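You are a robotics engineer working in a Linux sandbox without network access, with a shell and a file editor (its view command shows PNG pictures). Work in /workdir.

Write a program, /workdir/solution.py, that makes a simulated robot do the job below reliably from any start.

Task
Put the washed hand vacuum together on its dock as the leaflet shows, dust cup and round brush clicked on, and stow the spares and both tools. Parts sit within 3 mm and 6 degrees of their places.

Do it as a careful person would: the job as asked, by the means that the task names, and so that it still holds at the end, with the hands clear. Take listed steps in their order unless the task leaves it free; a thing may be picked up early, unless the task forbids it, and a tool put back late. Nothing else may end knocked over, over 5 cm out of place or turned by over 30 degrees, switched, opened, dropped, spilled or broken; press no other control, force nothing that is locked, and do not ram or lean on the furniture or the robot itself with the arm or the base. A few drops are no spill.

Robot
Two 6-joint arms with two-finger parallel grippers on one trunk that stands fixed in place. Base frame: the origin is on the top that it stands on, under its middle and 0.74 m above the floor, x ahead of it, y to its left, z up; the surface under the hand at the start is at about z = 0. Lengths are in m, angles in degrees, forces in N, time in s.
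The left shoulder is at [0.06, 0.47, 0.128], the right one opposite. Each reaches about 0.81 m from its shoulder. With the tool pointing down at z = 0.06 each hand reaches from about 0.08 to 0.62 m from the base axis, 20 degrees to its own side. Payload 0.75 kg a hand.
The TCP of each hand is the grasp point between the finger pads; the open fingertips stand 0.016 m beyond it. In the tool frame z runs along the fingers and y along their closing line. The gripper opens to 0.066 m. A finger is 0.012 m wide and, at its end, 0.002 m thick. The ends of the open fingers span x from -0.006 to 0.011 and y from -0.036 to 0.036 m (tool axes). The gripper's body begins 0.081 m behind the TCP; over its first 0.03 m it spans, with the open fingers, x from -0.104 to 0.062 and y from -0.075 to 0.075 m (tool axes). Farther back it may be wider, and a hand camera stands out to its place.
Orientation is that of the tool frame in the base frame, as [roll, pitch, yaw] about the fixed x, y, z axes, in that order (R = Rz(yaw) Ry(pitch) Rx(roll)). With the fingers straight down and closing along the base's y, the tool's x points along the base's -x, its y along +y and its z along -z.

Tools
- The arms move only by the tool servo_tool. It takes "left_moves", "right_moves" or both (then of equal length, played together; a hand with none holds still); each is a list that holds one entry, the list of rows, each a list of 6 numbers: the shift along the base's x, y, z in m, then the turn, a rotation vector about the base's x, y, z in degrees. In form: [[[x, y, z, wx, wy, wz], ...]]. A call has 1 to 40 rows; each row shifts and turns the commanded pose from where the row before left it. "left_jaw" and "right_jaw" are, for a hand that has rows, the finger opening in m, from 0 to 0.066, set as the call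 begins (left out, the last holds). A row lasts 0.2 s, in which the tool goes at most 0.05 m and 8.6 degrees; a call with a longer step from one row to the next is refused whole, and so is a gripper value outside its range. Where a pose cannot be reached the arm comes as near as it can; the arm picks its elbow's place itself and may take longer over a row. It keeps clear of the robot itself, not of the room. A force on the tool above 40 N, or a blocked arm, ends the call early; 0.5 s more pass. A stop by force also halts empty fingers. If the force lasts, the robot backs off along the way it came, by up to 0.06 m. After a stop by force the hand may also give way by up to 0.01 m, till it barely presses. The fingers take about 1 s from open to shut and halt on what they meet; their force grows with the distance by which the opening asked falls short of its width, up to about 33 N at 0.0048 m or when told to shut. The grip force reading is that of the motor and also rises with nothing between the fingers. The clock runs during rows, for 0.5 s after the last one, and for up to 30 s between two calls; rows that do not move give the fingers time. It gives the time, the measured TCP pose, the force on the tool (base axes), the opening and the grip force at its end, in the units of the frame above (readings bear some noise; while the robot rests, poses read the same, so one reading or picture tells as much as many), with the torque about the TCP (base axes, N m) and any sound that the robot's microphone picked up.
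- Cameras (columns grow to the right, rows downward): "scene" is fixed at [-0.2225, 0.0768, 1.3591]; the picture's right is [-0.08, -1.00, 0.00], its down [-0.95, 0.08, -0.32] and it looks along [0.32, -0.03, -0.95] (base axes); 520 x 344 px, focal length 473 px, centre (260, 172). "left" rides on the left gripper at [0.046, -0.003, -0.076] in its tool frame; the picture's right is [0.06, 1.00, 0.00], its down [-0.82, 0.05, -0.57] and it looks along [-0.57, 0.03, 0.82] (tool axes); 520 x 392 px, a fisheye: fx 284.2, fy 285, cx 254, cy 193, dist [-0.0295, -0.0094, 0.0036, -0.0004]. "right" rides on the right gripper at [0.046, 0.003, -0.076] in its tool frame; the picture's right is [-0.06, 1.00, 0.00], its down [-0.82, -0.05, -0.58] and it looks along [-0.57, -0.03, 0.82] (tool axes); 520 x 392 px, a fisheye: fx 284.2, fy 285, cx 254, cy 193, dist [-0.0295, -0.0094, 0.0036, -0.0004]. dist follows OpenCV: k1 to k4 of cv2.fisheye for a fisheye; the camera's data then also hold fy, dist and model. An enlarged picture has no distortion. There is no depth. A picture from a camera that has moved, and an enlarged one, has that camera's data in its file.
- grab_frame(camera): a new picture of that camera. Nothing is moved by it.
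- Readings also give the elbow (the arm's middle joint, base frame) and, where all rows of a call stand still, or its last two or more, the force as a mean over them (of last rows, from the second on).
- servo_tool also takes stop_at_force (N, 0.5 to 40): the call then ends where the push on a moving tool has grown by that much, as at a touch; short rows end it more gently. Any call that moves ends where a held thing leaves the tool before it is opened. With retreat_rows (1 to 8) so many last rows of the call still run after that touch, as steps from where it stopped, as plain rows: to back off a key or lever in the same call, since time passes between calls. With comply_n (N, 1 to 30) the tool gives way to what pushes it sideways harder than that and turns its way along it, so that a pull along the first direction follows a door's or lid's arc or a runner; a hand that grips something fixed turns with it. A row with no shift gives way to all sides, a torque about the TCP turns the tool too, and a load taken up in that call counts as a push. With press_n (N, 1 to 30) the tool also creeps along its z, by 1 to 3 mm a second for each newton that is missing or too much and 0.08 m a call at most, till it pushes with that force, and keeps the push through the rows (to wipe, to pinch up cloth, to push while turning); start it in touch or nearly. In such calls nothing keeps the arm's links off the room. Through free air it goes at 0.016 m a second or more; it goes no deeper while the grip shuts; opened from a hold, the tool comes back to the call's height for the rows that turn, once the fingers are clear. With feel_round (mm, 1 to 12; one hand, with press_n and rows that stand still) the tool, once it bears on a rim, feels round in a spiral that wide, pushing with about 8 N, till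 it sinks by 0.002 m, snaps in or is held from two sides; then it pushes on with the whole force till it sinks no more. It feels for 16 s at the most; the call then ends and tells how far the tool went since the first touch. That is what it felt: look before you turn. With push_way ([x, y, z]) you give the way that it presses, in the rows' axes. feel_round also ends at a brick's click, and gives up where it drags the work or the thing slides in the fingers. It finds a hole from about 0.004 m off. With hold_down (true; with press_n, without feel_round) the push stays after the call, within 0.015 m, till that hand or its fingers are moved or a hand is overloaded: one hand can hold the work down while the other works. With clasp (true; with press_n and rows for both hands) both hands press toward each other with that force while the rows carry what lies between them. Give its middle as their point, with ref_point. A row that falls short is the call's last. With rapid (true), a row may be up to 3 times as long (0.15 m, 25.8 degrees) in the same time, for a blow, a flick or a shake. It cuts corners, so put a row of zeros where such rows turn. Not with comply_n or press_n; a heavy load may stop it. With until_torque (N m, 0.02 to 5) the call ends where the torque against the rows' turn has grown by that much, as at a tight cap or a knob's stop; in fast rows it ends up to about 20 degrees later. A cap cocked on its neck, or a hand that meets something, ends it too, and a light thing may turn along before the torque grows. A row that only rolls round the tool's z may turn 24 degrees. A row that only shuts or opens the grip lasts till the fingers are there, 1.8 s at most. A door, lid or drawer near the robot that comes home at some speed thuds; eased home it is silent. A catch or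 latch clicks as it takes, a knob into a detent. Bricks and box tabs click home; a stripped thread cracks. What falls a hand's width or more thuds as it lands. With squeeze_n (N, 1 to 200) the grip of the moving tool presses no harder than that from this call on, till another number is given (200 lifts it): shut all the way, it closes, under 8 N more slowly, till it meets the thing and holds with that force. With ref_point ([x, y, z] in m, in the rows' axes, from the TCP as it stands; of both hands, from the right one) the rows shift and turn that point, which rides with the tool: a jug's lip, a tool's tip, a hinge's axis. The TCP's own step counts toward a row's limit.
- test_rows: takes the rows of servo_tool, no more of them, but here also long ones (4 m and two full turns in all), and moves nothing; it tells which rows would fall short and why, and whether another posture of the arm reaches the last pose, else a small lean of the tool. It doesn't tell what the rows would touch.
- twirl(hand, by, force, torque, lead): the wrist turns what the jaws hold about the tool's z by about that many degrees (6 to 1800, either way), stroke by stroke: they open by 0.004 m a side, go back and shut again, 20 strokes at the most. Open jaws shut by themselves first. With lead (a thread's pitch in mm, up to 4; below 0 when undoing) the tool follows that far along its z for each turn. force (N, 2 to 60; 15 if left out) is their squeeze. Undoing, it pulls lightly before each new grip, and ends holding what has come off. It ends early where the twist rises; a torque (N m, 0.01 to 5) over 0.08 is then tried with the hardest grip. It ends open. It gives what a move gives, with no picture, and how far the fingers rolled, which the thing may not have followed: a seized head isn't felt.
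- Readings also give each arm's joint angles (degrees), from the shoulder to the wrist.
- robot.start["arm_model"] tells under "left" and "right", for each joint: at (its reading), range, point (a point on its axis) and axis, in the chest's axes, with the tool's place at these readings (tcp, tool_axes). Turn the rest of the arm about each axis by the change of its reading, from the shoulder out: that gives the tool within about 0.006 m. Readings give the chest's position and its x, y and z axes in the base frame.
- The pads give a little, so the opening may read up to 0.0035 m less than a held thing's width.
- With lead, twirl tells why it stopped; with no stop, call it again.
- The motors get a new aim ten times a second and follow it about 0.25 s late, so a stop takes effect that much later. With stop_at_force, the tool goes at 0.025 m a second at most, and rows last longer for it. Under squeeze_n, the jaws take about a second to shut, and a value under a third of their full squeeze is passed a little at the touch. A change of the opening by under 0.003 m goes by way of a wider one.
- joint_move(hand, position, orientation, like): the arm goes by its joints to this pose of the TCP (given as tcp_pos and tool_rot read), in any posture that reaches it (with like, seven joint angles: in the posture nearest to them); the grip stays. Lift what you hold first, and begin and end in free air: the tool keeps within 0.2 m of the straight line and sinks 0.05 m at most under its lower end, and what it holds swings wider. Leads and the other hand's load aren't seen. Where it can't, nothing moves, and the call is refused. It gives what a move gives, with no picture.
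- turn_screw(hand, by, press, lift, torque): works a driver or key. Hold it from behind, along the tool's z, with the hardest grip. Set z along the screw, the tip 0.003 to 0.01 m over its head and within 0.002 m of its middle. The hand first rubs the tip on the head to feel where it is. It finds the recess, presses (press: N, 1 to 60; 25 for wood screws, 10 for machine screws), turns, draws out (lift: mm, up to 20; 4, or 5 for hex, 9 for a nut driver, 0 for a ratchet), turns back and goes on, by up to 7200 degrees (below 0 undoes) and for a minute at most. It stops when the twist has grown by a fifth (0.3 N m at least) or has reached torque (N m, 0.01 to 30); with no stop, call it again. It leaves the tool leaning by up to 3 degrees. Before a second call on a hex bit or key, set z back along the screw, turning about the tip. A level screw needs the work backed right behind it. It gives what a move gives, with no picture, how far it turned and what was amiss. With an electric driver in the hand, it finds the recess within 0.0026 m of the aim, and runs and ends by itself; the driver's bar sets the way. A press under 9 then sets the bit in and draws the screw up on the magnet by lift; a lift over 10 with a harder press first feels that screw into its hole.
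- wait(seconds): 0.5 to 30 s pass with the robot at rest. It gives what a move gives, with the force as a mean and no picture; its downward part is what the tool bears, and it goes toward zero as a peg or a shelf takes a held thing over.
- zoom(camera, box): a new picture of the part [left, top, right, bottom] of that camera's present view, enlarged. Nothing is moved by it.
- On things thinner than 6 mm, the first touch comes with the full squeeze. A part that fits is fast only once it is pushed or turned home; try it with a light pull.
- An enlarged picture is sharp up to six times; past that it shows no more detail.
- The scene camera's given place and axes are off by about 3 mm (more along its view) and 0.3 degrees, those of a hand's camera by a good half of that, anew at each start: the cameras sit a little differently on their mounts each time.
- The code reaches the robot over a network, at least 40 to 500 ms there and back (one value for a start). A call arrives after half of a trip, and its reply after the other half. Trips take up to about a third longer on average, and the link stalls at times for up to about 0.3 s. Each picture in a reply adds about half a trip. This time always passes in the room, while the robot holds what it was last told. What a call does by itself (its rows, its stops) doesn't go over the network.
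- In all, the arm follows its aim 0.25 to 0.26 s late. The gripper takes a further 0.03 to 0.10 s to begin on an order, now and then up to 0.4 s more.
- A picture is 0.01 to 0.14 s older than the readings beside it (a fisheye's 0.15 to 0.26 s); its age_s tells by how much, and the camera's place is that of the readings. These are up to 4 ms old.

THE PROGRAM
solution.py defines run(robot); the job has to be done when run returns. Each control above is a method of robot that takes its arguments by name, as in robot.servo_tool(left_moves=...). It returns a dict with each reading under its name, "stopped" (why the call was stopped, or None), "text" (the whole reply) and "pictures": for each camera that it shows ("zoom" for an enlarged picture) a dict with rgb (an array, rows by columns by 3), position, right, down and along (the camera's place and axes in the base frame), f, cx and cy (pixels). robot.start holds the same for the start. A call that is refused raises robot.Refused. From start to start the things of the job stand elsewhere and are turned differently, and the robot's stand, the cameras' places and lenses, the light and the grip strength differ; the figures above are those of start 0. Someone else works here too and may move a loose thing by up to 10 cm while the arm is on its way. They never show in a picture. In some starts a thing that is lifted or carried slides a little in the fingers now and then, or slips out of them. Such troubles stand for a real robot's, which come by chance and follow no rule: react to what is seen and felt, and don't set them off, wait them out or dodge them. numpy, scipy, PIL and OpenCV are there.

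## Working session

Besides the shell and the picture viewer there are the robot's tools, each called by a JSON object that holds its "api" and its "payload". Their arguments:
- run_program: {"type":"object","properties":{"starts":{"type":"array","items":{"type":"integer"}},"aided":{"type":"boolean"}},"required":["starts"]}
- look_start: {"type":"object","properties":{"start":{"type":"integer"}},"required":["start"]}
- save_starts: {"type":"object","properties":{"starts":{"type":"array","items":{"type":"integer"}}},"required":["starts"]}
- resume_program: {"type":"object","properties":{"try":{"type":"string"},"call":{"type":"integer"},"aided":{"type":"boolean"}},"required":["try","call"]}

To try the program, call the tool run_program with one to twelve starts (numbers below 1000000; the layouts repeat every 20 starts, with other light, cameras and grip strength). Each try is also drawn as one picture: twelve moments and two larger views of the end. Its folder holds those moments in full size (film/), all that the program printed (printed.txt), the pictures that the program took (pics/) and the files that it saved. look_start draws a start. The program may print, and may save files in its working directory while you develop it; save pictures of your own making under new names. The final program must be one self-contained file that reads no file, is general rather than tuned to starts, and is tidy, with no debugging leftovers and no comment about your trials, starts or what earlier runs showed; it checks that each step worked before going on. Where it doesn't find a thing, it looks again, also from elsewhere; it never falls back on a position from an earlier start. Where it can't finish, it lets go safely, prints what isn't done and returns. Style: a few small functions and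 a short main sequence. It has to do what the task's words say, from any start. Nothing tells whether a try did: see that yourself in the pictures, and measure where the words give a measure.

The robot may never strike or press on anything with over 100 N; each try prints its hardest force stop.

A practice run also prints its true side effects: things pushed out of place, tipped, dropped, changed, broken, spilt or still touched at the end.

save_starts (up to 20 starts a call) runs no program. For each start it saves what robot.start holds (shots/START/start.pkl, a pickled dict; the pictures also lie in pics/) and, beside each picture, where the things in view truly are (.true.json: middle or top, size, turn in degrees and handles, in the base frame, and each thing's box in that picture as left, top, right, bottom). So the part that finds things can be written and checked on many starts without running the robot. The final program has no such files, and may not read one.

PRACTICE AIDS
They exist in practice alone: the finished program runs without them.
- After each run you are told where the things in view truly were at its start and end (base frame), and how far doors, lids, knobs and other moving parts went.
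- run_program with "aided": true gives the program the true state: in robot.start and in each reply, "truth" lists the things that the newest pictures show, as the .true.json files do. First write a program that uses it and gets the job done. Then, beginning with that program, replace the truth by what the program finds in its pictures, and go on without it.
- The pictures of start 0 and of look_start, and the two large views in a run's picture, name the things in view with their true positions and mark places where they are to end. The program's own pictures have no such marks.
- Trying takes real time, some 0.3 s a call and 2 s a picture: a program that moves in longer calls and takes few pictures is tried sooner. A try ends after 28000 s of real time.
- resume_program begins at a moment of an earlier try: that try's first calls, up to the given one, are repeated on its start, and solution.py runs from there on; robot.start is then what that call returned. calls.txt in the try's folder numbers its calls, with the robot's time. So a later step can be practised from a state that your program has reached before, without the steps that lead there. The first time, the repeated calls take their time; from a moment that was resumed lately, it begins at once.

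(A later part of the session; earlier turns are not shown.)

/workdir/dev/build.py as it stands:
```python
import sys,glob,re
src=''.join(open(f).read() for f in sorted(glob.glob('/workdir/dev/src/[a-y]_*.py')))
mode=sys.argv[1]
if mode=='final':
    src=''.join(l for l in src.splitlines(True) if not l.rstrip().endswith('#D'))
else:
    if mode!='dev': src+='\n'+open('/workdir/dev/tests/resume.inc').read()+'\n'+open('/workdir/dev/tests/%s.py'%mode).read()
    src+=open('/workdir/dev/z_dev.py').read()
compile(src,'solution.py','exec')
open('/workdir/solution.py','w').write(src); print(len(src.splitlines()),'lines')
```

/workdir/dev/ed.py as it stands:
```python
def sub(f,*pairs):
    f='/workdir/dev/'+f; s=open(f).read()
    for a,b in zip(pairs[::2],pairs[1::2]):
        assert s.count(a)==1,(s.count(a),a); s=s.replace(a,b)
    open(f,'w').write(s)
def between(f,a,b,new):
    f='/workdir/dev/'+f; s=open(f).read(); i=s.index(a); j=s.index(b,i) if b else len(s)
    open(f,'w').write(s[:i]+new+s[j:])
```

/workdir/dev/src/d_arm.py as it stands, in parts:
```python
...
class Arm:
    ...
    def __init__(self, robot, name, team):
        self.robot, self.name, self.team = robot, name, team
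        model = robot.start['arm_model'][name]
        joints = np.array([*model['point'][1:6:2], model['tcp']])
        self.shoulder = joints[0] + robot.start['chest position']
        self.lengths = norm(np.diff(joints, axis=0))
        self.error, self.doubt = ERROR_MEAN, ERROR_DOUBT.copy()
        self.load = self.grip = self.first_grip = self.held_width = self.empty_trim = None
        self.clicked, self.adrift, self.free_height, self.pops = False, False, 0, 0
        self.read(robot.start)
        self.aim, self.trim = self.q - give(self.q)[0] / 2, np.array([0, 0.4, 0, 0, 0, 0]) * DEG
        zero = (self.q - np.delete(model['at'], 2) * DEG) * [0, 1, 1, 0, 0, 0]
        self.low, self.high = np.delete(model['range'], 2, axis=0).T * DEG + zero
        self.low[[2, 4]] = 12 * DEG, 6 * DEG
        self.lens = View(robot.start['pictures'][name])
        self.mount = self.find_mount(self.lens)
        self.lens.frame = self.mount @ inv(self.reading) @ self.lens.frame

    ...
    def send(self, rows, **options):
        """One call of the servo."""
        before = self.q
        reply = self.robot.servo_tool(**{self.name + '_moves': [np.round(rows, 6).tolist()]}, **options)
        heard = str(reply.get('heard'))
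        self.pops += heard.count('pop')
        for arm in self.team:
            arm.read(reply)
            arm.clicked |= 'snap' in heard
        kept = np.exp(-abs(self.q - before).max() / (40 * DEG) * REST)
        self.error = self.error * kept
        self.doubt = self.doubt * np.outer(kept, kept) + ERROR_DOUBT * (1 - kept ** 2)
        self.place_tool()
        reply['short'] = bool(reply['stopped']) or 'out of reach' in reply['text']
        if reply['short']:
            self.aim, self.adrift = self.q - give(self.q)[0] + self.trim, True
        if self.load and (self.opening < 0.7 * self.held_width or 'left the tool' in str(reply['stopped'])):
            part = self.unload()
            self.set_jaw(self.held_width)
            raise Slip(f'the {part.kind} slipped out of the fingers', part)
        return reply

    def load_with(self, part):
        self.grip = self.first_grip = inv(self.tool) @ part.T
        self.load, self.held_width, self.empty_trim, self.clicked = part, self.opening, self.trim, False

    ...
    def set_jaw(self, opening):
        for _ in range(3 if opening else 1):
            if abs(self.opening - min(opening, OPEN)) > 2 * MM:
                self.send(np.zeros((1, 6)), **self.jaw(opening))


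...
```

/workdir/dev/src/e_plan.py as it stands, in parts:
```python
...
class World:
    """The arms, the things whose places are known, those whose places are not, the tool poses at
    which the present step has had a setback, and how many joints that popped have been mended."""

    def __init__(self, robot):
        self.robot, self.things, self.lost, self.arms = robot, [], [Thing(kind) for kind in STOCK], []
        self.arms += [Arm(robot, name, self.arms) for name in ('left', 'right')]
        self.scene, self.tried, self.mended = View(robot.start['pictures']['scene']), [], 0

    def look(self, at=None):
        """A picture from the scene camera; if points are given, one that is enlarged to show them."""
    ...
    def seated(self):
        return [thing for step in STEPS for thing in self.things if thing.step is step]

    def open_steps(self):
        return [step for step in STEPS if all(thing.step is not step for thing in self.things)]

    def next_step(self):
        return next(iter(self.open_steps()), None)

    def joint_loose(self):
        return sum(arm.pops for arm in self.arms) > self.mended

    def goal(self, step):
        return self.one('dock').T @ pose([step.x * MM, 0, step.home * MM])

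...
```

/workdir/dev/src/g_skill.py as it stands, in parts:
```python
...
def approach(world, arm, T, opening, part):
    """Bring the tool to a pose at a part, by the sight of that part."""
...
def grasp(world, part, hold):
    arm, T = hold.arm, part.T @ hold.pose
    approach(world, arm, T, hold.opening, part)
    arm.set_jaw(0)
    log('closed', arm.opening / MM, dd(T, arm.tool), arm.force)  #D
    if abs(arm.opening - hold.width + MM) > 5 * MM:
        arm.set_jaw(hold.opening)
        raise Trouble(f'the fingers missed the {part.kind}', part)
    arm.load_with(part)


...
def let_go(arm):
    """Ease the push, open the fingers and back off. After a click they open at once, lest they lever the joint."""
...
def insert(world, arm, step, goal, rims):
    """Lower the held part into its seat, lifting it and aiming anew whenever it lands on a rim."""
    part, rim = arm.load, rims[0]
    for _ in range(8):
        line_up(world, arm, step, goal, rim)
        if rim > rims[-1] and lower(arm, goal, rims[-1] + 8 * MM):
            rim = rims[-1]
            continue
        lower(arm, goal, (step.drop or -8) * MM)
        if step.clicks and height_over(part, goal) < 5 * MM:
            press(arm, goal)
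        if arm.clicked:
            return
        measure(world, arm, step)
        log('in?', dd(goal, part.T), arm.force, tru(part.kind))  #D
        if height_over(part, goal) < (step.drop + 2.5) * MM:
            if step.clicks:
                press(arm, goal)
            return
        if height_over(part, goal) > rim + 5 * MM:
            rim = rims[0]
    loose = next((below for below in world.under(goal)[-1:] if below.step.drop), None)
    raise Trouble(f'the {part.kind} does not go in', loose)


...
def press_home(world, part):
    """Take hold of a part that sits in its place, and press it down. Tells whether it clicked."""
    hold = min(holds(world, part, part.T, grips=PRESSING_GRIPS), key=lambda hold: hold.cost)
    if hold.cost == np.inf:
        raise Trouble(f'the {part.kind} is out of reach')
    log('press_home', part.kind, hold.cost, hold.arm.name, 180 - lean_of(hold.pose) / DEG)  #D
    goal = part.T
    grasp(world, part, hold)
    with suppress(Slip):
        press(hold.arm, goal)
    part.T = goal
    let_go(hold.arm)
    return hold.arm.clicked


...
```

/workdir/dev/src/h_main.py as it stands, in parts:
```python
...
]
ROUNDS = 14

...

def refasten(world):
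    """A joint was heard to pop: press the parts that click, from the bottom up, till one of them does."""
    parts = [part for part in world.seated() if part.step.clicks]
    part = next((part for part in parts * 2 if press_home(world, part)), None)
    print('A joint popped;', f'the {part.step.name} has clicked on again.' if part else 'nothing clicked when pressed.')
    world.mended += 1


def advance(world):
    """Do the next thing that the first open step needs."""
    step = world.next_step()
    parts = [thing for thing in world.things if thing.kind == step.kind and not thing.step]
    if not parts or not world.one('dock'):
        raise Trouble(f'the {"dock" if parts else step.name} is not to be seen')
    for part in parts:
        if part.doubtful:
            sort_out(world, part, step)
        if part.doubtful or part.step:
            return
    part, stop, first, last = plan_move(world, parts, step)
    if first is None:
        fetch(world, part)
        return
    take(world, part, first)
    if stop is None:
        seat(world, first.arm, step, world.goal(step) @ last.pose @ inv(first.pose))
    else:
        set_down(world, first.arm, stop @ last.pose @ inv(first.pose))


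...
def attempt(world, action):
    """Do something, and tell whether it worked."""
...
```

```bash
cd /workdir/dev; export OPENBLAS_NUM_THREADS=1; cat smoke.py | head -80; cat ../runs/040_start175/printed.txt; ls ../runs/040_start175 | head; grep -n -E "pop|snap" ../runs/040_start175/calls.txt | head -30; cat z_dev.py
```

```text
"""Kinematic stand-in: runs /workdir/solution.py (dev build) with locate stubbed."""
import sys,os,pickle,json,numpy as np
D='/tmp/smoke'+os.environ.get('SM',''); os.makedirs(D,exist_ok=True); os.chdir(D)
import lib
class R:
    class Refused(Exception): pass
    def __init__(s,st,G):
        s.G=G; s.start=pickle.load(open(f'/workdir/shots/{st}/start.pkl','rb')); s.start['truth']=lib.all_truth(st); s.s={k:v for k,v in s.start.items() if k!='pictures'}
        s.w=lib.World(s); s.C={a.name:a.forward(a.aim[None])[0][0] for a in s.w.arms}; s.R0={a.name:a.reading.copy() for a in s.w.arms}; s.R=dict(s.R0)
    def servo_tool(s,**k):
        import inspect; F={f.function:f.frame.f_locals for f in inspect.stack(0)}
        heard='snap' if 'lower' in F and 'insert' in F and F['insert']['step'].clicks and F['lower']['asked']<-0.003 else None
        for a in s.w.arms:
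            for row in k.get(a.name+'_moves',[[]])[0]:
                assert lib.norm(np.array(row[:3]))<=0.05 and lib.norm(np.array(row[3:]))<=8.6
                s.C[a.name]=lib.moved(s.C[a.name],np.array(row)*[1,1,1,*[lib.DEG]*3]); s.s['t']+=0.2
            if 'lower' in F and F['lower']['asked']<-0.0045: continue
            q=a.solve(s.C[a.name][None])[0]; sag,band=lib.give(q); a.q=np.clip(a.q,q+sag-band-a.trim,q+sag+band-a.trim); T=s.R[a.name]=a.forward(a.q[None])[0][0]
            s.s[a.name+'_tcp_pos']=list(T[:3,3]); s.s[a.name+'_tool_rot']=list(lib.Rotation.from_matrix(T[:3,:3]).as_euler('xyz',degrees=True))
            if a.name+'_jaw' in k: s.s[a.name+'_opening']=k[a.name+'_jaw'] or F['grasp']['hold'].width
        return dict(s.s,stopped=None,heard=heard,text='')
    def wait(s,seconds): return dict(s.s,stopped=None)
    def grab_frame(s,camera):
        p=dict(s.start['pictures'][camera])
        if camera!='scene':
            M=s.R[camera]@lib.inv(s.R0[camera]); p['position']=lib.carry(M,np.array(p['position']))
            for k in('right','down','along'): p[k]=M[:3,:3]@p[k]
        return dict(pictures={camera:p},stopped=None)
    def zoom(s,camera,box): return dict(pictures={'zoom':s.grab_frame(camera)['pictures'][camera]},stopped=None)
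for st in sys.argv[1:]:
    if os.path.exists('log.txt'): os.remove('log.txt')
    G={}; exec(compile(open('/workdir/solution.py').read(),'/workdir/solution.py','exec'),G)
    G['_locate']=lambda view,things,guess,doubt,others=(),*k,**kw: G['Fit'](guess,0.7,doubt/10,100)
    T=G['truth_things'](lib.all_truth(st))
    def find(w,look,view,t,e,earlier=()):
        x=[x for x in T if x.kind==t.kind]
        if x: T.remove(x[0]); w.put(t,x[0].T)
        elif t.T is not None: w.put(t,t.T)
        return t.T is not None
    G['find']=find; G['check_place']=lambda *a:None
    G['run'](R(int(st),G))
    L=open('log.txt').read().splitlines()
    print(st,' '.join((l.split()[3][:3]+':'+l.split()[4].split('.')[0]) if '=====' in l else '>'+l.split()[3].split('.')[0] if 'staged' in l else '['+l+']' for l in L if '=====' in l or 'staged' in l or 'TROUBLE' in l or 'DETOUR' in l))
A joint popped; the dust cup has clicked on again.
A joint popped; nothing clicked when pressed.
A joint popped; the dust cup has clicked on again.
A joint popped; nothing clicked when pressed.
A joint popped; the dust cup has clicked on again.
The hand vacuum is together on its dock, and the spares and tools are stowed.
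calls.txt
film
film.png
pics
printed.txt
solution.py

import pickle as _pickle, time as _time, traceback as _tb
np.set_printoptions(precision=2, suppress=True, linewidth=200)
NAMES={'charging dock':'dock','motor unit':'motor','scent disc':'disc','pleated filter':'filter','mesh guard':'guard','spare battery':'battery','crevice tool':'crevice','upholstery tool':'upholstery','dust cup':'cup','round dusting brush':'brush','leaflet':'leaflet'}
class _S: t0=_time.time(); cap=3600; n=0; t=0; truth=[]; lines=[]; fits=[]; calls=[]; kept=[]
def log(*a):
    s=' '.join('%.2f'%x if isinstance(x,float) else str(x) for x in a)
    with open('log.txt','a') as f: f.write('%d t%.0f %s\n'%(_S.n,_S.t,s))
def keep(*a): _S.kept.append((_S.n,)+a)
def tpose(t): return pose([t['centre'][0],t['centre'][1],t['foot_top_z'][0]],[0,0,t['yaw']*DEG])
def truth_things(tr):
    return [Thing(NAMES[t['name']],tpose(t)) for t in tr if t['name'] in NAMES]
def tru(kind):
    return ' | '.join('%s xyz %s yaw %s tilt %s foot %s'%(kind,np.round(np.array(t['centre'])*1000).astype(int).tolist(),t['yaw'],t['tilt'],round(t['foot_top_z'][0]*1000)) for t in _S.truth if NAMES.get(t['name'])==kind)
class _Proxy:
    def __init__(s,r):
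        s.r=r; s.start=r.start; s.Refused=r.Refused; _S.truth=r.start.get('truth') or []
        for k,p in (r.start.get('pictures') or {}).items(): p['tag']='000_'+k
    def __getattr__(s,name):
        def f(**kw):
            _S.n+=1
            if _time.time()-_S.t0>_S.cap: raise RuntimeError('time cap')
            r=getattr(s.r,name)(**kw)
            _S.t=r.get('t',_S.t) or _S.t
            if r.get('truth'): _S.truth=r['truth']
            for k,p in (r.get('pictures') or {}).items(): p['tag']='%03d_%s'%(_S.n,k)
            _S.calls.append((_S.n,name,kw,{k:v for k,v in r.items() if k!='pictures'}))
            if r.get('stopped'): log('STOPPED',r['stopped'])
            for k in r:
                if 'heard' in k and r[k]: log('SOUND',k,r[k])
            return r
        return f
_vinit=View.__init__
def _vi(s,p,*a,**k): _vinit(s,p,*a,**k); s.tag=p.get('tag')
View.__init__=_vi
def _names(L):
    N={id(v):k for k,v in [*SHAPES.items(),*[(k,v) for k,v in globals().items() if isinstance(v,Shape)]]}
    return [(N.get(id(a)),b) for a,b in L]
_locate=locate
def locate(view,things,guess,doubt,others=(),*k,**kw):
    fit=_locate(view,things,guess,doubt,others,*k,**kw)
    _S.fits.append(dict(tag=view.tag,frame=view.frame.copy(),things=_names(things),guess=guess,doubt=doubt,others=_names(others),blockers=_names(view.blockers),balls=getattr(view,'balls',None),T=fit.T,score=fit.score,spread=fit.spread,count=fit.count,truth=_S.truth,k=k))
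    return fit
_run=run
def run(robot):
    t0=_time.time()
    try: _run(_Proxy(robot))
    except Exception:
        log(_tb.format_exc()); print(_tb.format_exc()[-600:])
    finally:
        _pickle.dump(dict(fits=_S.fits,calls=_S.calls,kept=_S.kept),open('out.pkl','wb'))
        print('calls',_S.n,'sim',round(_S.t),'real',round(_time.time()-t0),'cpu',round(_time.process_time()))
def dd(A,B): return step_between(A,B)/[MM,MM,MM,DEG,DEG,DEG]
def sd(C): return np.sqrt(abs(C.diagonal()))/[MM,MM,MM,DEG,DEG,DEG]
```

```bash
cd /workdir/dev; export OPENBLAS_NUM_THREADS=1; python3 build.py dev; timeout 500 python3 smoke.py 3 2>&1 | tail -5; cat ../runs/040_start174/printed.txt; head -5 ../runs/040_start174/calls.txt; wc -l ../runs/040_start174/calls.txt
```

```text
1948 lines
The hand vacuum is together on its dock, and the spares and tools are stowed.
calls 439 sim 377 real 9 cpu 9
3 mot:0 dis:2 fil:0 gua:0 cup:3 bru:1 bat:3 fil:0 cre:3 uph:1
Setback: the disc slipped out of the fingers.
Setback: the disc is out of reach.
Setback: the disc is not where it seemed to be.
Setback: the disc is not where it seemed to be.
Setback: the scent disc is not to be seen.
Setback: the disc is not where it seemed to be.
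Setback: the scent disc is not to be seen.
Setback: the disc is not where it seemed to be.
Setback: the scent disc is not to be seen.
Setback: the disc is not where it seemed to be.
Setback: the scent disc is not to be seen.
Setback: the disc is not where it seemed to be.
Setback: the scent disc is not to be seen.
Setback: the disc is not where it seemed to be.
Not done: scent disc, filter, mesh guard, dust cup, round brush, spare battery, spare filter, crevice tool, upholstery tool
1 1.9 s servo_tool
2 5.8 s servo_tool
3 6.0 s grab_frame
4 6.3 s grab_frame
5 7.6 s zoom
692 ../runs/040_start174/calls.txt
```

```bash
cd /workdir/runs; for d in $(ls -d 0[2-4]*_start*); do if [ -f $d/log.txt ] && grep -q "pop" $d/log.txt; then echo "$d: $(grep -E 'SOUND.*(pop|snap)|press_home' $d/log.txt | sed -E 's/ t[0-9]+ SOUND heard//; s/ t[0-9]+ press_home ([a-z]+).*/ <\1>/' | cut -c1-90 | tr '\n' ';')"; fi; done; ls | tail -30
```

```text
026_start154: 319 snap;371 snap, pop;
027_start158: 321 snap;373 snap;374 pop;
039_start160: 291 snap;349 snap;352 pop;364 <cup>;378 snap;
039_start161: 316 snap;368 snap;373 pop;385 <cup>;398 snap;
039_start162: 406 snap;452 snap;457 pop;469 <cup>;482 snap;
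039_start163: 364 snap;421 snap;422 pop;434 <cup>;445 snap;
039_start165: 283 snap;331 snap;335 pop;347 <cup>;357 snap;
039_start166: 308 snap;362 snap;365 pop;378 <cup>;391 snap;
039_start167: 289 snap;340 snap;342 pop;354 <cup>;368 snap;
039_start170: 312 snap;366 snap;369 pop;381 <cup>;392 snap;
039_start171: 325 snap;385 snap;388 pop;400 <cup>;412 snap;
039_start172: 319 snap;368 snap;370 pop;382 <cup>;392 snap;
041_start175: 301 snap;349 snap, pop;361 <cup>;373 snap;
035_start154
036_start158
037_start154
038_start158
039_start160
039_start161
039_start162
039_start163
039_start164
039_start165
039_start166
039_start167
039_start170
039_start171
039_start172
039_start173
040_start174
040_start175
040_start176
040_start177
040_start178
040_start179
040_start180
040_start181
040_start182
040_start183
040_start188
040_start189
041_start174
041_start175
```

```bash
cd /workdir/dev; cat tests/pops.py; cat tests/repress.py; cat verify.py
```

```text
_let_go, _todo = let_go, []
def let_go(arm):
    if not _todo:
        _todo.append(np.random.default_rng(int(abs(arm.robot.start['left_tcp_pos'][1]) * 1e4)))
        _todo.append(['brush'] + ['cup'] * (_todo[0].random() < 0.4))
    if arm.load and arm.clicked and arm.load.kind in _todo[1]:
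        _todo[1].remove(arm.load.kind)
        a, before, T = _todo[0].uniform(0, 6.28), arm.pops, arm.tool
        for k in range(1, 6):
            arm.go(moved(T, np.array([2.5 * MM * np.cos(a), 2.5 * MM * np.sin(a), MM, -0.6 * DEG * np.sin(a) * -1, 0.6 * DEG * np.cos(a) * -1, 0]) * k), free=False)
            if arm.pops > before: break
        print('levered', arm.load.kind, k, arm.pops - before)
    _let_go(arm)
def run(robot):
    st = 158 if robot.start['t'] > 640 else 154
    world = resumed(robot, st)
    for i in (0, 4, 5): world.accept(world.one(STEPS[i].kind), STEPS[i])
    park_both(world)
    cup = world.one('cup'); found = []
    for arm, tilt, h in product(world.arms, range(-30, 81, 10), (50, 64)):
        poses = [grip_pose(h, heading, tilt) for heading in headings(None)]
        cost = pose_costs(world, arm, [cup.T @ G for G in poses], OPEN, 0, [cup, world.one('motor')])
        if cost.min() < 999: print(arm.name[0], tilt, h, round(cost.min()), end=' | ')
        found.append(Hold(cost.min(), arm, 54 * MM, OPEN, poses[cost.argmin()]))
    hold = min(found, key=lambda h: h.cost); arm = hold.arm
    grasp(world, cup, hold)
    press(arm, world.goal(STEPS[4]))
    print('clicked', arm.clicked, arm.force, tru('cup'))
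    let_go(arm)
from lib import *
for d in sorted(glob.glob('/workdir/runs/%03d_*'%int(sys.argv[1]))):
    o=pickle.load(open(d+'/out.pkl','rb')); best={}
    docks=[t for c in o['calls'] for t in c[3].get('truth') or [] if t['name']=='charging dock']; D=tpose(docks[-1])
    for c in o['calls']:
        for t in c[3].get('truth') or []:
            for s in STEPS:
                if NAMES.get(t['name'])==s.kind:
                    e=norm(carry(D,np.array([s.x*MM,0,s.home*MM])+SHAPES[s.kind].middle)-t['centre'])/MM
                    if s.kind!='filter' or e<15: best[s.name]=(e,t['tilt'],0 if SHAPES[s.kind].round else abs((t['yaw']-docks[-1]['yaw']+90)%180-90))
    snaps='%d-%d'%tuple(sum(str(c[3].get('heard')).count(w) for c in o['calls']) for w in ('snap','pop')); thuds=sum('thud' in str(c[3].get('heard')) for c in o['calls'])
    print(d[-8:],' '.join('%.0f/%d/%d'%best.get(s.name,(99,9,9)) for s in STEPS),'snaps',snaps,'thuds',thuds,'dock moved %.0f'%(norm(np.array(docks[0]['centre'])-docks[-1]['centre'])/MM))
```

```bash
cd /workdir/runs/040_start175; awk '$1>=325 && $1<=720 {printf "%s:%.1f%s ", $1, $2-p, substr($4,1,1); } {p=$2}' calls.txt | fold -w 220; echo; ls pics | awk -F_ '$1>=325 && $1<=720' | grep png | tr '\n' ' ' | fold -w 220; cd /workdir/dev; ./lg 41:175 343 380
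```

```text
325:0.2g 326:2.1s 327:4.5s 328:0.2g 329:0.8g 330:0.9z 331:1.9s 332:1.6s 333:0.2g 334:0.9z 335:2.1s 336:1.5s 337:1.6s 338:1.5s 339:1.6s 340:1.3s 341:1.3s 342:1.4s 343:1.3s 344:1.4s 345:1.3s 346:1.4s 347:1.3s 348:1.3s 349:
1.6s 350:1.7s 351:2.0s 352:4.4s 353:4.7s 354:0.3g 355:0.4z 356:0.5z 357:0.4z 358:0.5z 359:0.4z 360:0.5z 361:5.5s 362:0.3g 363:2.0s 364:0.2g 365:2.0s 366:0.3z 367:1.8s 368:1.5s 369:0.2z 370:1.9s 371:1.3s 372:1.8s 373:1.9s
 374:2.2s 375:1.5s 376:1.6s 377:1.5s 378:2.0s 379:3.4s 380:0.2g 381:2.0s 382:0.2g 383:2.0s 384:1.5s 385:0.2z 386:1.8s 387:1.6s 388:1.5s 389:0.2z 390:1.8s 391:1.8s 392:1.4s 393:1.7s 394:1.9s 395:2.2s 396:1.5s 397:1.2s 398
:1.5s 399:2.0s 400:1.3s 401:3.4s 402:0.2g 403:2.1s 404:1.5s 405:1.5s 406:0.3g 407:2.0s 408:0.2z 409:1.9s 410:1.5s 411:0.3z 412:2.0s 413:1.4s 414:1.5s 415:1.5s 416:2.0s 417:5.2s 418:0.2g 419:0.4z 420:0.5z 421:0.4z 422:0.5
z 423:0.5z 424:0.4z 425:5.6s 426:0.2g 427:2.0s 428:0.3g 429:2.0s 430:0.2z 431:1.8s 432:1.5s 433:0.3z 434:1.8s 435:1.3s 436:1.8s 437:1.9s 438:2.1s 439:1.6s 440:1.1s 441:1.6s 442:2.1s 443:3.5s 444:0.2g 445:1.9s 446:0.2g 44
7:2.0s 448:0.2z 449:1.8s 450:0.2z 451:2.0s 452:1.4s 453:1.7s 454:2.0s 455:2.1s 456:1.6s 457:1.1s 458:1.6s 459:1.9s 460:1.3s 461:3.4s 462:0.2g 463:2.0s 464:0.3g 465:2.0s 466:0.2z 467:1.8s 468:1.6s 469:0.2z 470:2.1s 471:1.
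3s 472:1.8s 473:2.1s 474:2.1s 475:1.6s 476:1.1s 477:1.5s 478:2.0s 479:3.4s 480:0.3g 481:1.9s 482:0.2g 483:2.0s 484:0.2z 485:1.8s 486:0.2z 487:2.1s 488:1.3s 489:1.7s 490:2.0s 491:2.1s 492:1.6s 493:2.1s 494:1.5s 495:1.9s 4
96:5.2s 497:0.3g 498:0.4z 499:0.5z 500:0.4z 501:0.5z 502:0.5z 503:0.5z 504:1.5s 505:5.2s 506:0.2g 507:2.0s 508:1.6s 509:0.2g 510:2.1s 511:0.2z 512:1.8s 513:1.6s 514:0.2z 515:1.9s 516:1.5s 517:1.7s 518:1.3s 519:1.6s 520:1
.5s 521:2.0s 522:5.2s 523:0.2g 524:0.4z 525:0.5z 526:0.4z 527:0.6z 528:0.4z 529:0.5z 530:5.6s 531:0.2g 532:2.1s 533:0.2g 534:2.0s 535:0.3z 536:1.8s 537:0.3z 538:1.8s 539:1.3s 540:1.8s 541:1.9s 542:1.6s 543:1.5s 544:1.6s 
545:1.9s 546:3.5s 547:0.2g 548:2.0s 549:0.2g 550:1.9s 551:0.3z 552:1.7s 553:0.3z 554:2.0s 555:1.4s 556:1.7s 557:1.9s 558:2.2s 559:1.5s 560:1.5s 561:1.6s 562:1.9s 563:1.3s 564:3.4s 565:0.2g 566:2.1s 567:0.2g 568:2.0s 569:
0.3z 570:1.8s 571:0.2z 572:2.1s 573:1.3s 574:1.8s 575:1.9s 576:1.5s 577:1.2s 578:1.5s 579:2.1s 580:3.4s 581:0.3g 582:1.9s 583:0.2g 584:2.0s 585:0.2z 586:1.7s 587:0.3z 588:2.1s 589:1.4s 590:1.7s 591:2.0s 592:2.1s 593:1.6s
 594:1.1s 595:1.5s 596:2.0s 597:5.2s 598:0.2g 599:0.4z 600:0.5z 601:0.4z 602:0.5z 603:0.4z 604:0.5z 605:1.4s 606:5.2s 607:0.3g 608:2.0s 609:1.5s 610:0.3g 611:2.0s 612:0.2z 613:1.8s 614:0.2z 615:2.1s 616:1.3s 617:1.6s 618
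:1.5s 619:2.0s 620:5.2s 621:0.2g 622:0.4z 623:0.5z 624:0.4z 625:0.5z 626:0.4z 627:0.5z 628:11.9s 629:3.0s 630:0.3g 631:2.1s 632:0.2g 633:2.0s 634:0.2z 635:1.8s 636:0.2z 637:1.6s 638:2.1s 639:0.2g 640:4.5s 641:0.2g 642:2.
8s 643:1.3s 644:1.4s 645:1.3s 646:1.4s 647:1.3s 648:1.4s 649:1.5s 650:1.5s 651:1.6s 652:1.5s 653:2.0s 654:4.4s 655:0.2g 656:0.4z 657:0.5z 658:0.5z 659:0.4z 660:0.4z 661:0.5z 662:1.5s 663:6.6s 664:0.2g 665:2.0s 666:1.5s 6
67:0.2g 668:2.0s 669:0.2z 670:1.7s 671:1.6s 672:0.2z 673:1.5s 674:2.2s 675:0.2g 676:4.9s 677:0.2g 678:2.1s 679:5.2s 680:0.2g 681:1.0g 682:0.9z 683:1.9s 684:1.5s 685:0.3g 686:0.9z 687:1.9s 688:1.6s 689:1.3s 690:1.3s 691:1
.4s 692:1.3s 693:1.4s 694:1.3s 695:1.4s 696:1.5s 697:0.2g 698:0.9z 699:2.1s 700:2.0s 701:1.5s 702:2.1s 703:0.3z 704:5.5s 705:4.8s 706:0.2g 707:0.5z 708:0.5z 709:0.5z 710:0.4z 711:0.5z 712:0.4z 713:1.6s 714:3.5s 715:0.2g 
716:1.9s 717:0.3g 718:1.9s 719:0.2z 720:1.7s 
325_left.png 326_zoom.png 342_scene.png 343_zoom.png 344_zoom.png 345_zoom.png 346_zoom.png 347_zoom.png 348_zoom.png 349_zoom.png 351_right.png 353_right.png 355_zoom.png 358_zoom.png 361_right.png 364_right.png 367_lef
t.png 368_right.png 369_zoom.png 372_right.png 373_zoom.png 394_scene.png 395_zoom.png 396_zoom.png 397_zoom.png 398_zoom.png 399_zoom.png 400_zoom.png 402_left.png 404_left.png 406_zoom.png 409_zoom.png 421_left.png 423
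_left.png 426_zoom.png 430_zoom.png 444_left.png 448_left.png 450_zoom.png 453_zoom.png 461_scene.png 462_zoom.png 463_zoom.png 464_zoom.png 465_zoom.png 466_zoom.png 467_zoom.png 469_left.png 471_left.png 473_zoom.png 4
76_zoom.png 488_left.png 490_left.png 492_zoom.png 494_zoom.png 506_left.png 508_left.png 511_zoom.png 514_zoom.png 525_left.png 527_left.png 529_zoom.png 531_zoom.png 543_scene.png 544_zoom.png 545_zoom.png 546_zoom.png
 547_zoom.png 548_zoom.png 549_zoom.png 552_left.png 555_left.png 557_zoom.png 560_zoom.png 569_scene.png 570_zoom.png 571_zoom.png 572_zoom.png 573_zoom.png 574_zoom.png 575_zoom.png 577_left.png 579_left.png 581_zoom.p
ng 583_zoom.png 593_left.png 595_left.png 597_zoom.png 599_zoom.png 612_left.png 614_left.png 616_zoom.png 618_zoom.png 629_left.png 631_left.png 633_zoom.png 635_zoom.png 646_scene.png 647_zoom.png 648_zoom.png 649_zoom
.png 650_zoom.png 651_zoom.png 652_zoom.png 655_left.png 658_left.png 660_zoom.png 662_zoom.png 669_scene.png 670_zoom.png 671_zoom.png 672_zoom.png 673_zoom.png 674_zoom.png 675_zoom.png 678_right.png 680_right.png 682_
zoom.png 684_zoom.png 687_right.png 689_right.png 704_scene.png 705_zoom.png 706_zoom.png 707_zoom.png 708_zoom.png 709_zoom.png 710_zoom.png 713_left.png 716_left.png 718_zoom.png 343 down 15.43 [0.27 -0.4 15.2 -0.1 0.1 -0.0] [7.9 10.3 6.1]
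344 down 11.43 [0.62 -0.3 12.4 -0.0 -0.0 -0.1] [8.2 11.4 5.7]
345 down 7.49 [0.11 -0.5 7.4 -0.1 0.0 0.0] [7.9 10.3 4.5]
346 down 3.49 [-0.62 0.1 3.7 0.1 0.0 0.0] [6. 10.7 3.9]
347 down -0.51 [-0.09 0.4 0.9 0.1 0.0 0.1] [7.1 9.6 6.2]
348 down -4.04 [-0.06 0.2 0.7 0.5 -0.2 0.0] [6.5 10. 7.2]
349 SOUND heard snap, pop
349 down -3.25 [-0.12 0.0 -0.3 0.3 -0.2 -0.0] [-1.3 -2.1 4.1]
350 opened [0.39 -0.25 -4.6 -0.6 0.2 -0.0]
356 appraise dock [1.24] [579] 0.96 0.8 [376.2 -10.7 26.0] 0.0 -129.63
356 check dock False 1.24 1.24 0.8 [0. 0. 0.0 0. -0. 0.] dock xyz [375, -17, 26] yaw -93.0 tilt 0 foot 0
357 appraise battery [1.05] [159] 0.94 1.0 [531.6 -346.4 30.9] 0.0 -136.89
357 check battery False 1.05 1.05 1.0 [0.0 -0.0 -0.0 0. -0. -0.0] battery xyz [530, -353, 31] yaw 21.0 tilt 0 foot 0
358 appraise upholstery [1.28] [219] 0.97 1.0 [483.1 -81.6 30.0] 0.1 -94.37
358 check upholstery False 1.28 1.28 1.0 [0. 0.0 0. 0.0 -0. 0.] upholstery xyz [482, -88, 30] yaw 39.0 tilt 0 foot 0
359 appraise filter [1.04] [150] 0.86 1.0 [523.0 277.0 27.4] 0.0 -118.92
359 check filter False 1.04 1.04 1.0 [-0. 0. -0. 0.0 -0.0 0.1] filter xyz [522, 270, 28] yaw -27.0 tilt 0 foot 0
360 appraise crevice [1.09] [198] 0.90 1.0 [493.7 40.9 57.5] 0.2 -78.44
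360 check crevice False 1.09 1.08 1.0 [-0.0 -0.0 0. 0.0 0. -0.0] crevice xyz [493, 35, 58] yaw 78.0 tilt 0 foot 0
361 appraise brush [0.82] [112] 0.72 1.0 [376.3 -12.6 246.0] 0.0 -139.40
361 check brush True 0.82 0 1.00 [0.2 -1.7 -0. 0. -0.0 0.0] brush xyz [376, -17, 246] yaw 132.0 tilt 0 foot 218
361 press_home cup 0.66 left 50.00
363 sight left cup 0.57 76 [1.17 -0.4 -0.4 0.1 -0.1 -0.2]
365 at [-14.51 7.11 30.9 0.1 -0.1 -0.0] cup xyz [376, -17, 186] yaw -149.0 tilt 0 foot 133
366 sight left cup 0.54 121 [-0.07 -0.0 0.2 -0.2 -0.5 0.0]
367 at [-6.01 1.42 10.6 -0.3 -0.0 -0.2] cup xyz [376, -17, 186] yaw -149.0 tilt 0 foot 133
368 sight left cup 0.46 213 [-0.14 0.5 -0.2 0.1 0.2 0.0]
370 at [0.2 -0.19 0.94 -0.1 -0.1 0.1] cup xyz [376, -17, 186] yaw -149.0 tilt 0 foot 133
371 sight left cup 0.49 223 [0.04 -0.0 0.1 0.0 0.1 0.0]
371 at [0.04 -0.07 0.7 -0.1 -0.2 0.1] cup xyz [376, -17, 186] yaw -149.0 tilt 0 foot 133
372 closed 53.40 [0.12 -0.0 0.9 -0.1 -0.1 0.2] [-2.3 5. -0.5]
373 SOUND heard snap
373 down -4.00 [2.73 -1.3 0.5 -0.4 -0.8 -0.0] [-0.2 -2.7 8.4]
374 opened [-0.72 -0.48 -2.9 0.1 0.3 0.1]
379 appraise dock [1.24] [579] 0.96 0.8 [376.2 -10.7 26.0] 0.0 -127.85
379 check dock False 1.24 1.24 0.8 [-0. -0. 0.0 0. -0. 0.] dock xyz [375, -17, 26] yaw -93.0 tilt 0 foot 0
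380 appraise battery [1.05] [159] 0.95 1.0 [531.6 -346.4 30.9] 0.0 -136.21
380 check battery False 1.05 1.05 1.0 [-0.0 -0.0 -0.0 0. -0. 0.0] battery xyz [530, -353, 31] yaw 21.0 tilt 0 foot 0
```

```bash
cd /workdir; cat > solution.py <<'E'
def run(robot):
    print(robot.start.get('heard'), robot.start.get('stopped'), robot.start['text'][-300:])
E
```

```text
(no output)
```

{"api": "resume_program", "payload": {"try": "040_start175", "call": 348}}

```text
start 175: the program ran to its end; ended at 481 s after 0 calls; force stops 0; side effects: vac brush is still touched; picture: runs/042_start175/film.png
truly, at the start (base frame, m): charging dock middle [0.375, -0.017, 0.026], turned -93.0 degrees; motor unit middle [0.212, 0.258, 0.067], turned 112.0 degrees; scent disc middle [0.243, -0.027, 0.006], turned 152.0 degrees; pleated filter middle [0.522, 0.27, 0.028], turned -27.0 degrees; mesh guard middle [0.306, 0.208, 0.026], turned -53.0 degrees; spare battery middle [0.53, -0.353, 0.031], turned 21.0 degrees; pleated filter middle [0.158, -0.058, 0.028], turned -116.0 degrees; crevice tool middle [0.493, 0.035, 0.058], turned 78.0 degrees; upholstery tool middle [0.482, -0.088, 0.03], turned 39.0 degrees; dust cup middle [0.388, 0.322, 0.053], turned -73.0 degrees; round dusting brush middle [0.49, -0.255, 0.028], turned 60.0 degrees; leaflet middle [0.633, -0.01, 0.133], turned -90.0 degrees
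truly, at the end (base frame, m): charging dock middle [0.375, -0.017, 0.026], turned -93.0 degrees; motor unit middle [0.376, -0.017, 0.075], turned 107.0 degrees; scent disc middle [0.376, -0.017, 0.123], turned 142.0 degrees; pleated filter middle [0.522, 0.27, 0.028], turned -27.0 degrees; mesh guard middle [0.376, -0.018, 0.167], turned -125.0 degrees; spare battery middle [0.53, -0.353, 0.031], turned 21.0 degrees; pleated filter middle [0.376, -0.018, 0.157], turned -100.0 degrees; crevice tool middle [0.493, 0.035, 0.058], turned 78.0 degrees; upholstery tool middle [0.482, -0.088, 0.03], turned 39.0 degrees; dust cup middle [0.375, -0.017, 0.186], turned -150.0 degrees; round dusting brush middle [0.375, -0.017, 0.246], turned 133.0 degrees; leaflet middle [0.633, -0.01, 0.133], turned -90.0 degrees
snap, pop None force: 25.2
right_joint angles: [53.4, 19.5, 0.0, 59.0, 5.2, 72.0, -7.6]
right_elbow: [0.1529, -0.3451, 0.391]
right joints allow a turn about the tool's z of: [180.0, -160.0]
chest position: [-0.0, -0.0, 0.1279]
chest axes: [[1.0, 0.0, 0.0001], [0.0, 1.0, 0.0], [-0.0001, 0.0, 1.0]]
heard: snap, pop
```

{"api": "resume_program", "payload": {"try": "040_start175", "call": 349}}

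```text
start 175: the program ran to its end; ended at 482 s after 0 calls; force stops 0; side effects: none; picture: runs/043_start175/film.png
truly, at the start (base frame, m): charging dock middle [0.375, -0.017, 0.026], turned -93.0 degrees; motor unit middle [0.212, 0.258, 0.067], turned 112.0 degrees; scent disc middle [0.243, -0.027, 0.006], turned 152.0 degrees; pleated filter middle [0.522, 0.27, 0.028], turned -27.0 degrees; mesh guard middle [0.306, 0.208, 0.026], turned -53.0 degrees; spare battery middle [0.53, -0.353, 0.031], turned 21.0 degrees; pleated filter middle [0.158, -0.058, 0.028], turned -116.0 degrees; crevice tool middle [0.493, 0.035, 0.058], turned 78.0 degrees; upholstery tool middle [0.482, -0.088, 0.03], turned 39.0 degrees; dust cup middle [0.388, 0.322, 0.053], turned -73.0 degrees; round dusting brush middle [0.49, -0.255, 0.028], turned 60.0 degrees; leaflet middle [0.633, -0.01, 0.133], turned -90.0 degrees
truly, at the end (base frame, m): charging dock middle [0.375, -0.017, 0.026], turned -93.0 degrees; motor unit middle [0.376, -0.017, 0.075], turned 107.0 degrees; pleated filter middle [0.522, 0.27, 0.028], turned -27.0 degrees; mesh guard middle [0.376, -0.019, 0.167], turned -125.0 degrees; spare battery middle [0.53, -0.353, 0.031], turned 21.0 degrees; crevice tool middle [0.493, 0.035, 0.058], turned 78.0 degrees; upholstery tool middle [0.482, -0.088, 0.03], turned 39.0 degrees; dust cup middle [0.376, -0.017, 0.186], turned -150.0 degrees; round dusting brush middle [0.376, -0.017, 0.246], turned 133.0 degrees; leaflet middle [0.633, -0.01, 0.133], turned -90.0 degrees
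None None ning: 0.0557
right_finger_force: 0.1
right_joint angles: [53.4, 20.0, 0.0, 59.0, 5.3, 72.3, -7.6]
right_elbow: [0.154, -0.343, 0.3898]
right joints allow a turn about the tool's z of: [180.0, -160.0]
chest position: [-0.0, -0.0, 0.1279]
chest axes: [[1.0, 0.0, 0.0], [0.0, 1.0, 0.0], [0.0, 0.0, 1.0]]
```

{"api": "resume_program", "payload": {"try": "040_start175", "call": 370}}

```text
start 175: the program ran to its end; ended at 514 s after 0 calls; force stops 0; side effects: vac cup is still touched; picture: runs/044_start175/film.png
truly, at the start (base frame, m): charging dock middle [0.375, -0.017, 0.026], turned -93.0 degrees; motor unit middle [0.212, 0.258, 0.067], turned 112.0 degrees; scent disc middle [0.243, -0.027, 0.006], turned 152.0 degrees; pleated filter middle [0.522, 0.27, 0.028], turned -27.0 degrees; mesh guard middle [0.306, 0.208, 0.026], turned -53.0 degrees; spare battery middle [0.53, -0.353, 0.031], turned 21.0 degrees; pleated filter middle [0.158, -0.058, 0.028], turned -116.0 degrees; crevice tool middle [0.493, 0.035, 0.058], turned 78.0 degrees; upholstery tool middle [0.482, -0.088, 0.03], turned 39.0 degrees; dust cup middle [0.388, 0.322, 0.053], turned -73.0 degrees; round dusting brush middle [0.49, -0.255, 0.028], turned 60.0 degrees; leaflet middle [0.633, -0.01, 0.133], turned -90.0 degrees
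truly, at the end (base frame, m): charging dock middle [0.375, -0.017, 0.026], turned -93.0 degrees; motor unit middle [0.376, -0.017, 0.075], turned 107.0 degrees; pleated filter middle [0.522, 0.27, 0.028], turned -27.0 degrees; mesh guard middle [0.376, -0.019, 0.167], turned -125.0 degrees; spare battery middle [0.53, -0.353, 0.031], turned 21.0 degrees; crevice tool middle [0.493, 0.035, 0.058], turned 78.0 degrees; upholstery tool middle [0.482, -0.088, 0.03], turned 39.0 degrees; dust cup middle [0.376, -0.018, 0.186], turned -150.0 degrees; round dusting brush middle [0.376, -0.018, 0.247], turned 133.0 degrees; leaflet middle [0.633, -0.01, 0.133], turned -90.0 degrees
snap None 7
right_finger_force: 0.1
right_joint angles: [-14.3, 3.1, 0.0, 85.1, 3.7, 90.4, -4.7]
right_elbow: [0.133, -0.489, 0.4238]
left joints allow a turn about the tool's z of: [230.0, -120.0]
chest position: [-0.0, -0.0, 0.1279]
chest axes: [[1.0, 0.0, 0.0], [0.0, 1.0, 0.0], [0.0, 0.0, 1.0]]
heard: snap
```

```bash
cd /workdir/runs; for r in $(ls | cut -c1-3 | sort -u); do n=$(ls -d ${r}_* | wc -l); s=$(cat ${r}_*/printed.txt 2>/dev/null | grep -oE "the [a-z]+ slipped out" | awk '{print $2}' | tr '\n' ' '); ok=$(grep -l "is together" ${r}_*/printed.txt 2>/dev/null | wc -l); nd=$(grep -l "Not done" ${r}_*/printed.txt 2>/dev/null | wc -l); m=$(grep -c -E "_todo|_drop" $(ls -d ${r}_* | head -1)/solution.py); echo "$r n=$n ok=$ok nd=$nd test=$m : $s"; done; cat /workdir/dev/tests/drops.py; cat /workdir/dev/drops.py
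```

```text
002 n=1 ok=0 nd=0 test=0 : 
003 n=1 ok=0 nd=0 test=0 : 
004 n=3 ok=0 nd=0 test=0 : 
005 n=1 ok=0 nd=0 test= : 
006 n=2 ok=0 nd=0 test=0 : 
007 n=1 ok=0 nd=0 test=0 : 
008 n=1 ok=0 nd=0 test=0 : 
009 n=2 ok=0 nd=0 test=0 : 
010 n=2 ok=0 nd=0 test=0 : 
011 n=2 ok=0 nd=0 test=0 : 
012 n=4 ok=0 nd=0 test=0 : 
013 n=4 ok=0 nd=0 test=0 : 
014 n=3 ok=0 nd=0 test=0 : disc 
015 n=10 ok=0 nd=0 test=0 : disc battery disc motor 
016 n=10 ok=0 nd=0 test=0 : 
018 n=8 ok=5 nd=3 test=0 : cup disc battery 
019 n=12 ok=0 nd=0 test=0 : cup battery upholstery battery battery battery 
020 n=4 ok=0 nd=0 test=0 : 
021 n=12 ok=10 nd=2 test=0 : motor guard 
023 n=1 ok=0 nd=0 test=0 : 
024 n=1 ok=0 nd=0 test=0 : 
025 n=10 ok=0 nd=0 test=0 : upholstery 
026 n=12 ok=12 nd=0 test=0 : disc cup 
027 n=12 ok=12 nd=0 test=0 : disc battery cup cup cup 
028 n=1 ok=0 nd=0 test=0 : 
029 n=1 ok=0 nd=0 test=0 : 
030 n=1 ok=0 nd=0 test=0 : 
032 n=1 ok=0 nd=0 test=0 : 
033 n=1 ok=0 nd=0 test=0 : 
034 n=1 ok=0 nd=0 test=0 : 
035 n=1 ok=0 nd=0 test=0 : 
036 n=1 ok=0 nd=0 test=0 : 
037 n=1 ok=0 nd=0 test=0 : 
038 n=1 ok=0 nd=0 test=0 : 
039 n=12 ok=12 nd=0 test=7 : disc motor 
040 n=12 ok=11 nd=1 test=0 : disc 
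041 n=2 ok=2 nd=0 test=0 : 
042 n=1 ok=0 nd=0 test=0 : 
043 n=1 ok=0 nd=0 test=0 : 
044 n=1 ok=0 nd=0 test=0 : 
def run(robot):
    world = World(robot); attempt(world, survey)
    rng = np.random.default_rng(int(abs(robot.start['left_tcp_pos'][0]*1e4+robot.start['right_tcp_pos'][1]*1e4))+SEED)
    def drop(world):
        part, stop, first, last = plan_move(world, [t for t in world.things if t.kind == step.kind], step)
        if first is None or part.doubtful: return
        take(world, part, first); arm = first.arm
        goal = (world.goal(step) if stop is None else stop) @ last.pose @ inv(first.pose)
        path = find_way(world, arm, holding_at(arm, goal, (step.rims[0] - step.home + 30) * MM))
        k = max(2, int(len(path) * rng.uniform(0.2, 0.9)))
        arm.follow(path[:k], 35 * MM); arm.unload(); arm.free_height = 0
        log('DROP', part.kind, part.T[:3, 3] / MM)
        world.lose(part)
        arm.follow(path[k-1:k+8], 20 * MM, free=False, **{arm.name + '_jaw': min(OPEN, arm.opening + 8 * MM)})
        robot.wait(seconds=2)
    for i in rng.permutation([0, 1, 2, 3, 4, 5, 6, 8, 9]):
        step = STEPS[i]; world.next_step = lambda: step
        if not world.one(step.kind): continue
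        attempt(world, drop); n0 = _S.n
        for r in range(8):
            if attempt(world, survey) and attempt(world, clear_hands):
                if r == 0: log('FELL', tru(step.kind))
                parts = [t for t in world.things if t.kind == step.kind and t.doubtful]
                if not parts and (r > 0 or not any(t.kind == step.kind for t in world.lost)): break
                if parts:
                    attempt(world, lambda w: sort_out(w, parts[0], step))
                    if not parts[0].doubtful: break
        world.look()
        log('RESULT', step.kind, 'rounds', r + 1, 'calls', _S.n - n0, 'doubtful', [t.kind for t in world.things if t.doubtful], 'lost', [t.kind for t in world.lost], tru(step.kind))
        world.lost = []
SEED = 0
import sys,glob,re
for d in sorted(glob.glob('/workdir/runs/%03d_start*'%int(sys.argv[1]))):
    print('==',d.split('start')[1],end=' ')
    n0=None;fell='?';tr=0
    for l in open(d+'/log.txt'):
        w=l.split()
        if len(w)<4: continue
        if w[2]=='=====': n0=w[0];fell='?';tr=0
        if w[2]=='TROUBLE': tr+=1
        if w[2]=='FELL': fell='/'.join(re.findall(r'tilt (\d+)',l))
        if w[2]=='RESULT':
            t=re.findall(r'tilt (\d+)',l); bad=any(int(x)>3 for x in t) or not t
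            if bad or tr or int(w[5])>1: print('%s%s@%s(%s>%s r%s t%d)'%('!' if bad else '',w[3][:4],n0,fell,'/'.join(t),w[5],tr),end=' ')
            else: print('%s:%s'%(w[3][:3],fell),end=' ')
    print()grep: 005_start29/solution.py: No such file or directory
```

```bash
cd /workdir/dev; cat > _q.py <<'E'
import glob,pickle,collections
C=collections.Counter()
for f in glob.glob('/workdir/runs/0[2-4]*/out.pkl'):
    for c in pickle.load(open(f,'rb'))['calls']:
        if c[3].get('heard'): C[(c[1],str(c[3]['heard']))]+=1
print(C)
E
timeout 300 python3 _q.py; ls ../runs/040_start174/pics | grep png | sed -n 40,110p | tr '\n' ' '; cat mont.py
```

```text
Counter({('servo_tool', 'snap'): 108, ('servo_tool', 'thud'): 34, ('servo_tool', 'pop'): 11, ('servo_tool', 'snap, pop'): 2, ('servo_tool', 'thud, thud'): 1, ('servo_tool', 'thud, thud, thud'): 1, ('wait', 'thud'): 1})
084_zoom.png 085_zoom.png 086_zoom.png 087_zoom.png 091_left.png 095_left.png 097_zoom.png 101_zoom.png 104_left.png 109_scene.png 110_zoom.png 111_zoom.png 112_zoom.png 113_zoom.png 114_zoom.png 115_zoom.png 116_zoom.png 117_zoom.png 118_zoom.png 119_scene.png 120_zoom.png 121_zoom.png 125_left.png 126_zoom.png 128_left.png 129_zoom.png 131_zoom.png 134_scene.png 135_zoom.png 136_zoom.png 137_zoom.png 138_zoom.png 139_zoom.png 140_zoom.png 141_zoom.png 142_zoom.png 143_zoom.png 144_zoom.png 147_left.png 148_zoom.png 150_left.png 151_zoom.png 153_zoom.png 154_zoom.png 156_left.png 157_zoom.png 159_zoom.png 160_zoom.png 162_scene.png 163_zoom.png 164_zoom.png 165_zoom.png 166_zoom.png 167_zoom.png 168_zoom.png 169_zoom.png 170_zoom.png 171_zoom.png 172_scene.png 173_zoom.png 174_zoom.png 176_right.png 180_left.png 181_scene.png 182_zoom.png 183_zoom.png 184_zoom.png 187_left.png 188_scene.png 189_zoom.png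 190_zoom.png import sys,cv2,numpy as np
def mont(ims,cols,out,scale=1):
    ims=[cv2.imread(f) if isinstance(f,str) else f for f in ims]
    h=max(i.shape[0] for i in ims); w=max(i.shape[1] for i in ims)
    ims=[cv2.copyMakeBorder(i,0,h-i.shape[0],0,w-i.shape[1],cv2.BORDER_CONSTANT) for i in ims]
    while len(ims)%cols: ims.append(np.zeros_like(ims[0]))
    m=np.vstack([np.hstack(ims[i:i+cols]) for i in range(0,len(ims),cols)])
    if scale!=1: m=cv2.resize(m,None,fx=scale,fy=scale,interpolation=cv2.INTER_AREA if scale<1 else cv2.INTER_CUBIC)
    cv2.imwrite(out,m)
if __name__=='__main__':
    mont(sys.argv[4:],int(sys.argv[2]),sys.argv[1],float(sys.argv[3]))
```

```bash
cd /workdir/dev; cp -r src /tmp/src_ctx10a; cat > _q.py <<'E'
from ed import *
sub('src/d_arm.py',
"self.clicked, self.adrift, self.free_height, self.pops = False, False, 0, 0","self.clicked, self.adrift, self.free_height, self.sounds = False, False, 0, ''",
"        self.pops += heard.count('pop')\n","        self.sounds += heard\n",
"heard = str(reply.get('heard'))","heard = str(reply.get('heard') or '')",
"self.load, self.held_width, self.empty_trim, self.clicked = part, self.opening, self.trim, False","self.load, self.held_width, self.empty_trim = part, self.opening, self.trim")
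sub('src/e_plan.py',
"and how many joints that popped have been mended.","and how often a loose joint has been pressed.",
"self.scene, self.tried, self.mended =","self.scene, self.tried, self.presses =",
'''    def joint_loose(self):
        return sum(arm.pops for arm in self.arms) > self.mended
''','''    def joint_loose(self):
        """Whether, by all that was heard, a part that sits in its place has not clicked or has popped off."""
        sounds = ''.join(arm.sounds for arm in self.arms)
        return sounds.count('snap') - sounds.count('pop') < sum(part.step.clicks for part in self.seated())
''')
sub('src/g_skill.py',
'''    approach(world, arm, T, hold.opening, part)
    arm.set_jaw(0)
''','''    approach(world, arm, T, hold.opening, part)
    arm.clicked = False
    arm.set_jaw(0)
''',
'''press it down. Tells whether it clicked."""''','''press it down."""''',
'''    let_go(hold.arm)
    return hold.arm.clicked
''','''    let_go(hold.arm)
''')
between('src/h_main.py','def refasten','def advance','''def refasten(world):
    """Press the parts that click, from the bottom up, till all are fast."""
    print('Setback: a joint is loose.')
    world.presses += 1
    for part in world.seated():
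        if part.step.clicks and world.joint_loose():
            press_home(world, part)


''')
sub('src/h_main.py','''        if step.clicks:
            press_home(world, part)
''','',
'ROUNDS = 14','ROUNDS, PRESSES = 14, 6')
between('src/h_main.py','def run(robot)',None,'''def run(robot):
    world, rounds = World(robot), []
    while rounds.count(world.next_step()) < ROUNDS:
        rounds.append(world.next_step())
        if not (attempt(world, survey) and attempt(world, clear_hands)):
            continue
        if world.joint_loose() and world.presses < PRESSES:
            attempt(world, refasten)
        elif world.open_steps():
            attempt(world, advance)
        elif not world.joint_loose():
            print('The hand vacuum is together on its dock, and the spares and tools are stowed.')
            return
    attempt(world, clear_hands)
    undone = [step.name for step in world.open_steps()] + ['the click of a joint'] * world.joint_loose()
    print('Not done:', ', '.join(undone) or 'the last check')
''')
sub('tests/pops.py',"arm.pops, arm.tool","arm.sounds.count('pop'), arm.tool","if arm.pops > before","if arm.sounds.count('pop') > before","arm.pops - before","arm.sounds.count('pop') - before")
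E
python3 _q.py; cd ../runs/040_start174/pics; python3 /workdir/dev/mont.py /tmp/m.png 3 1 120_zoom.png 126_zoom.png 129_zoom.png 148_zoom.png 151_zoom.png 157_zoom.png
```

```text
(no output)
```

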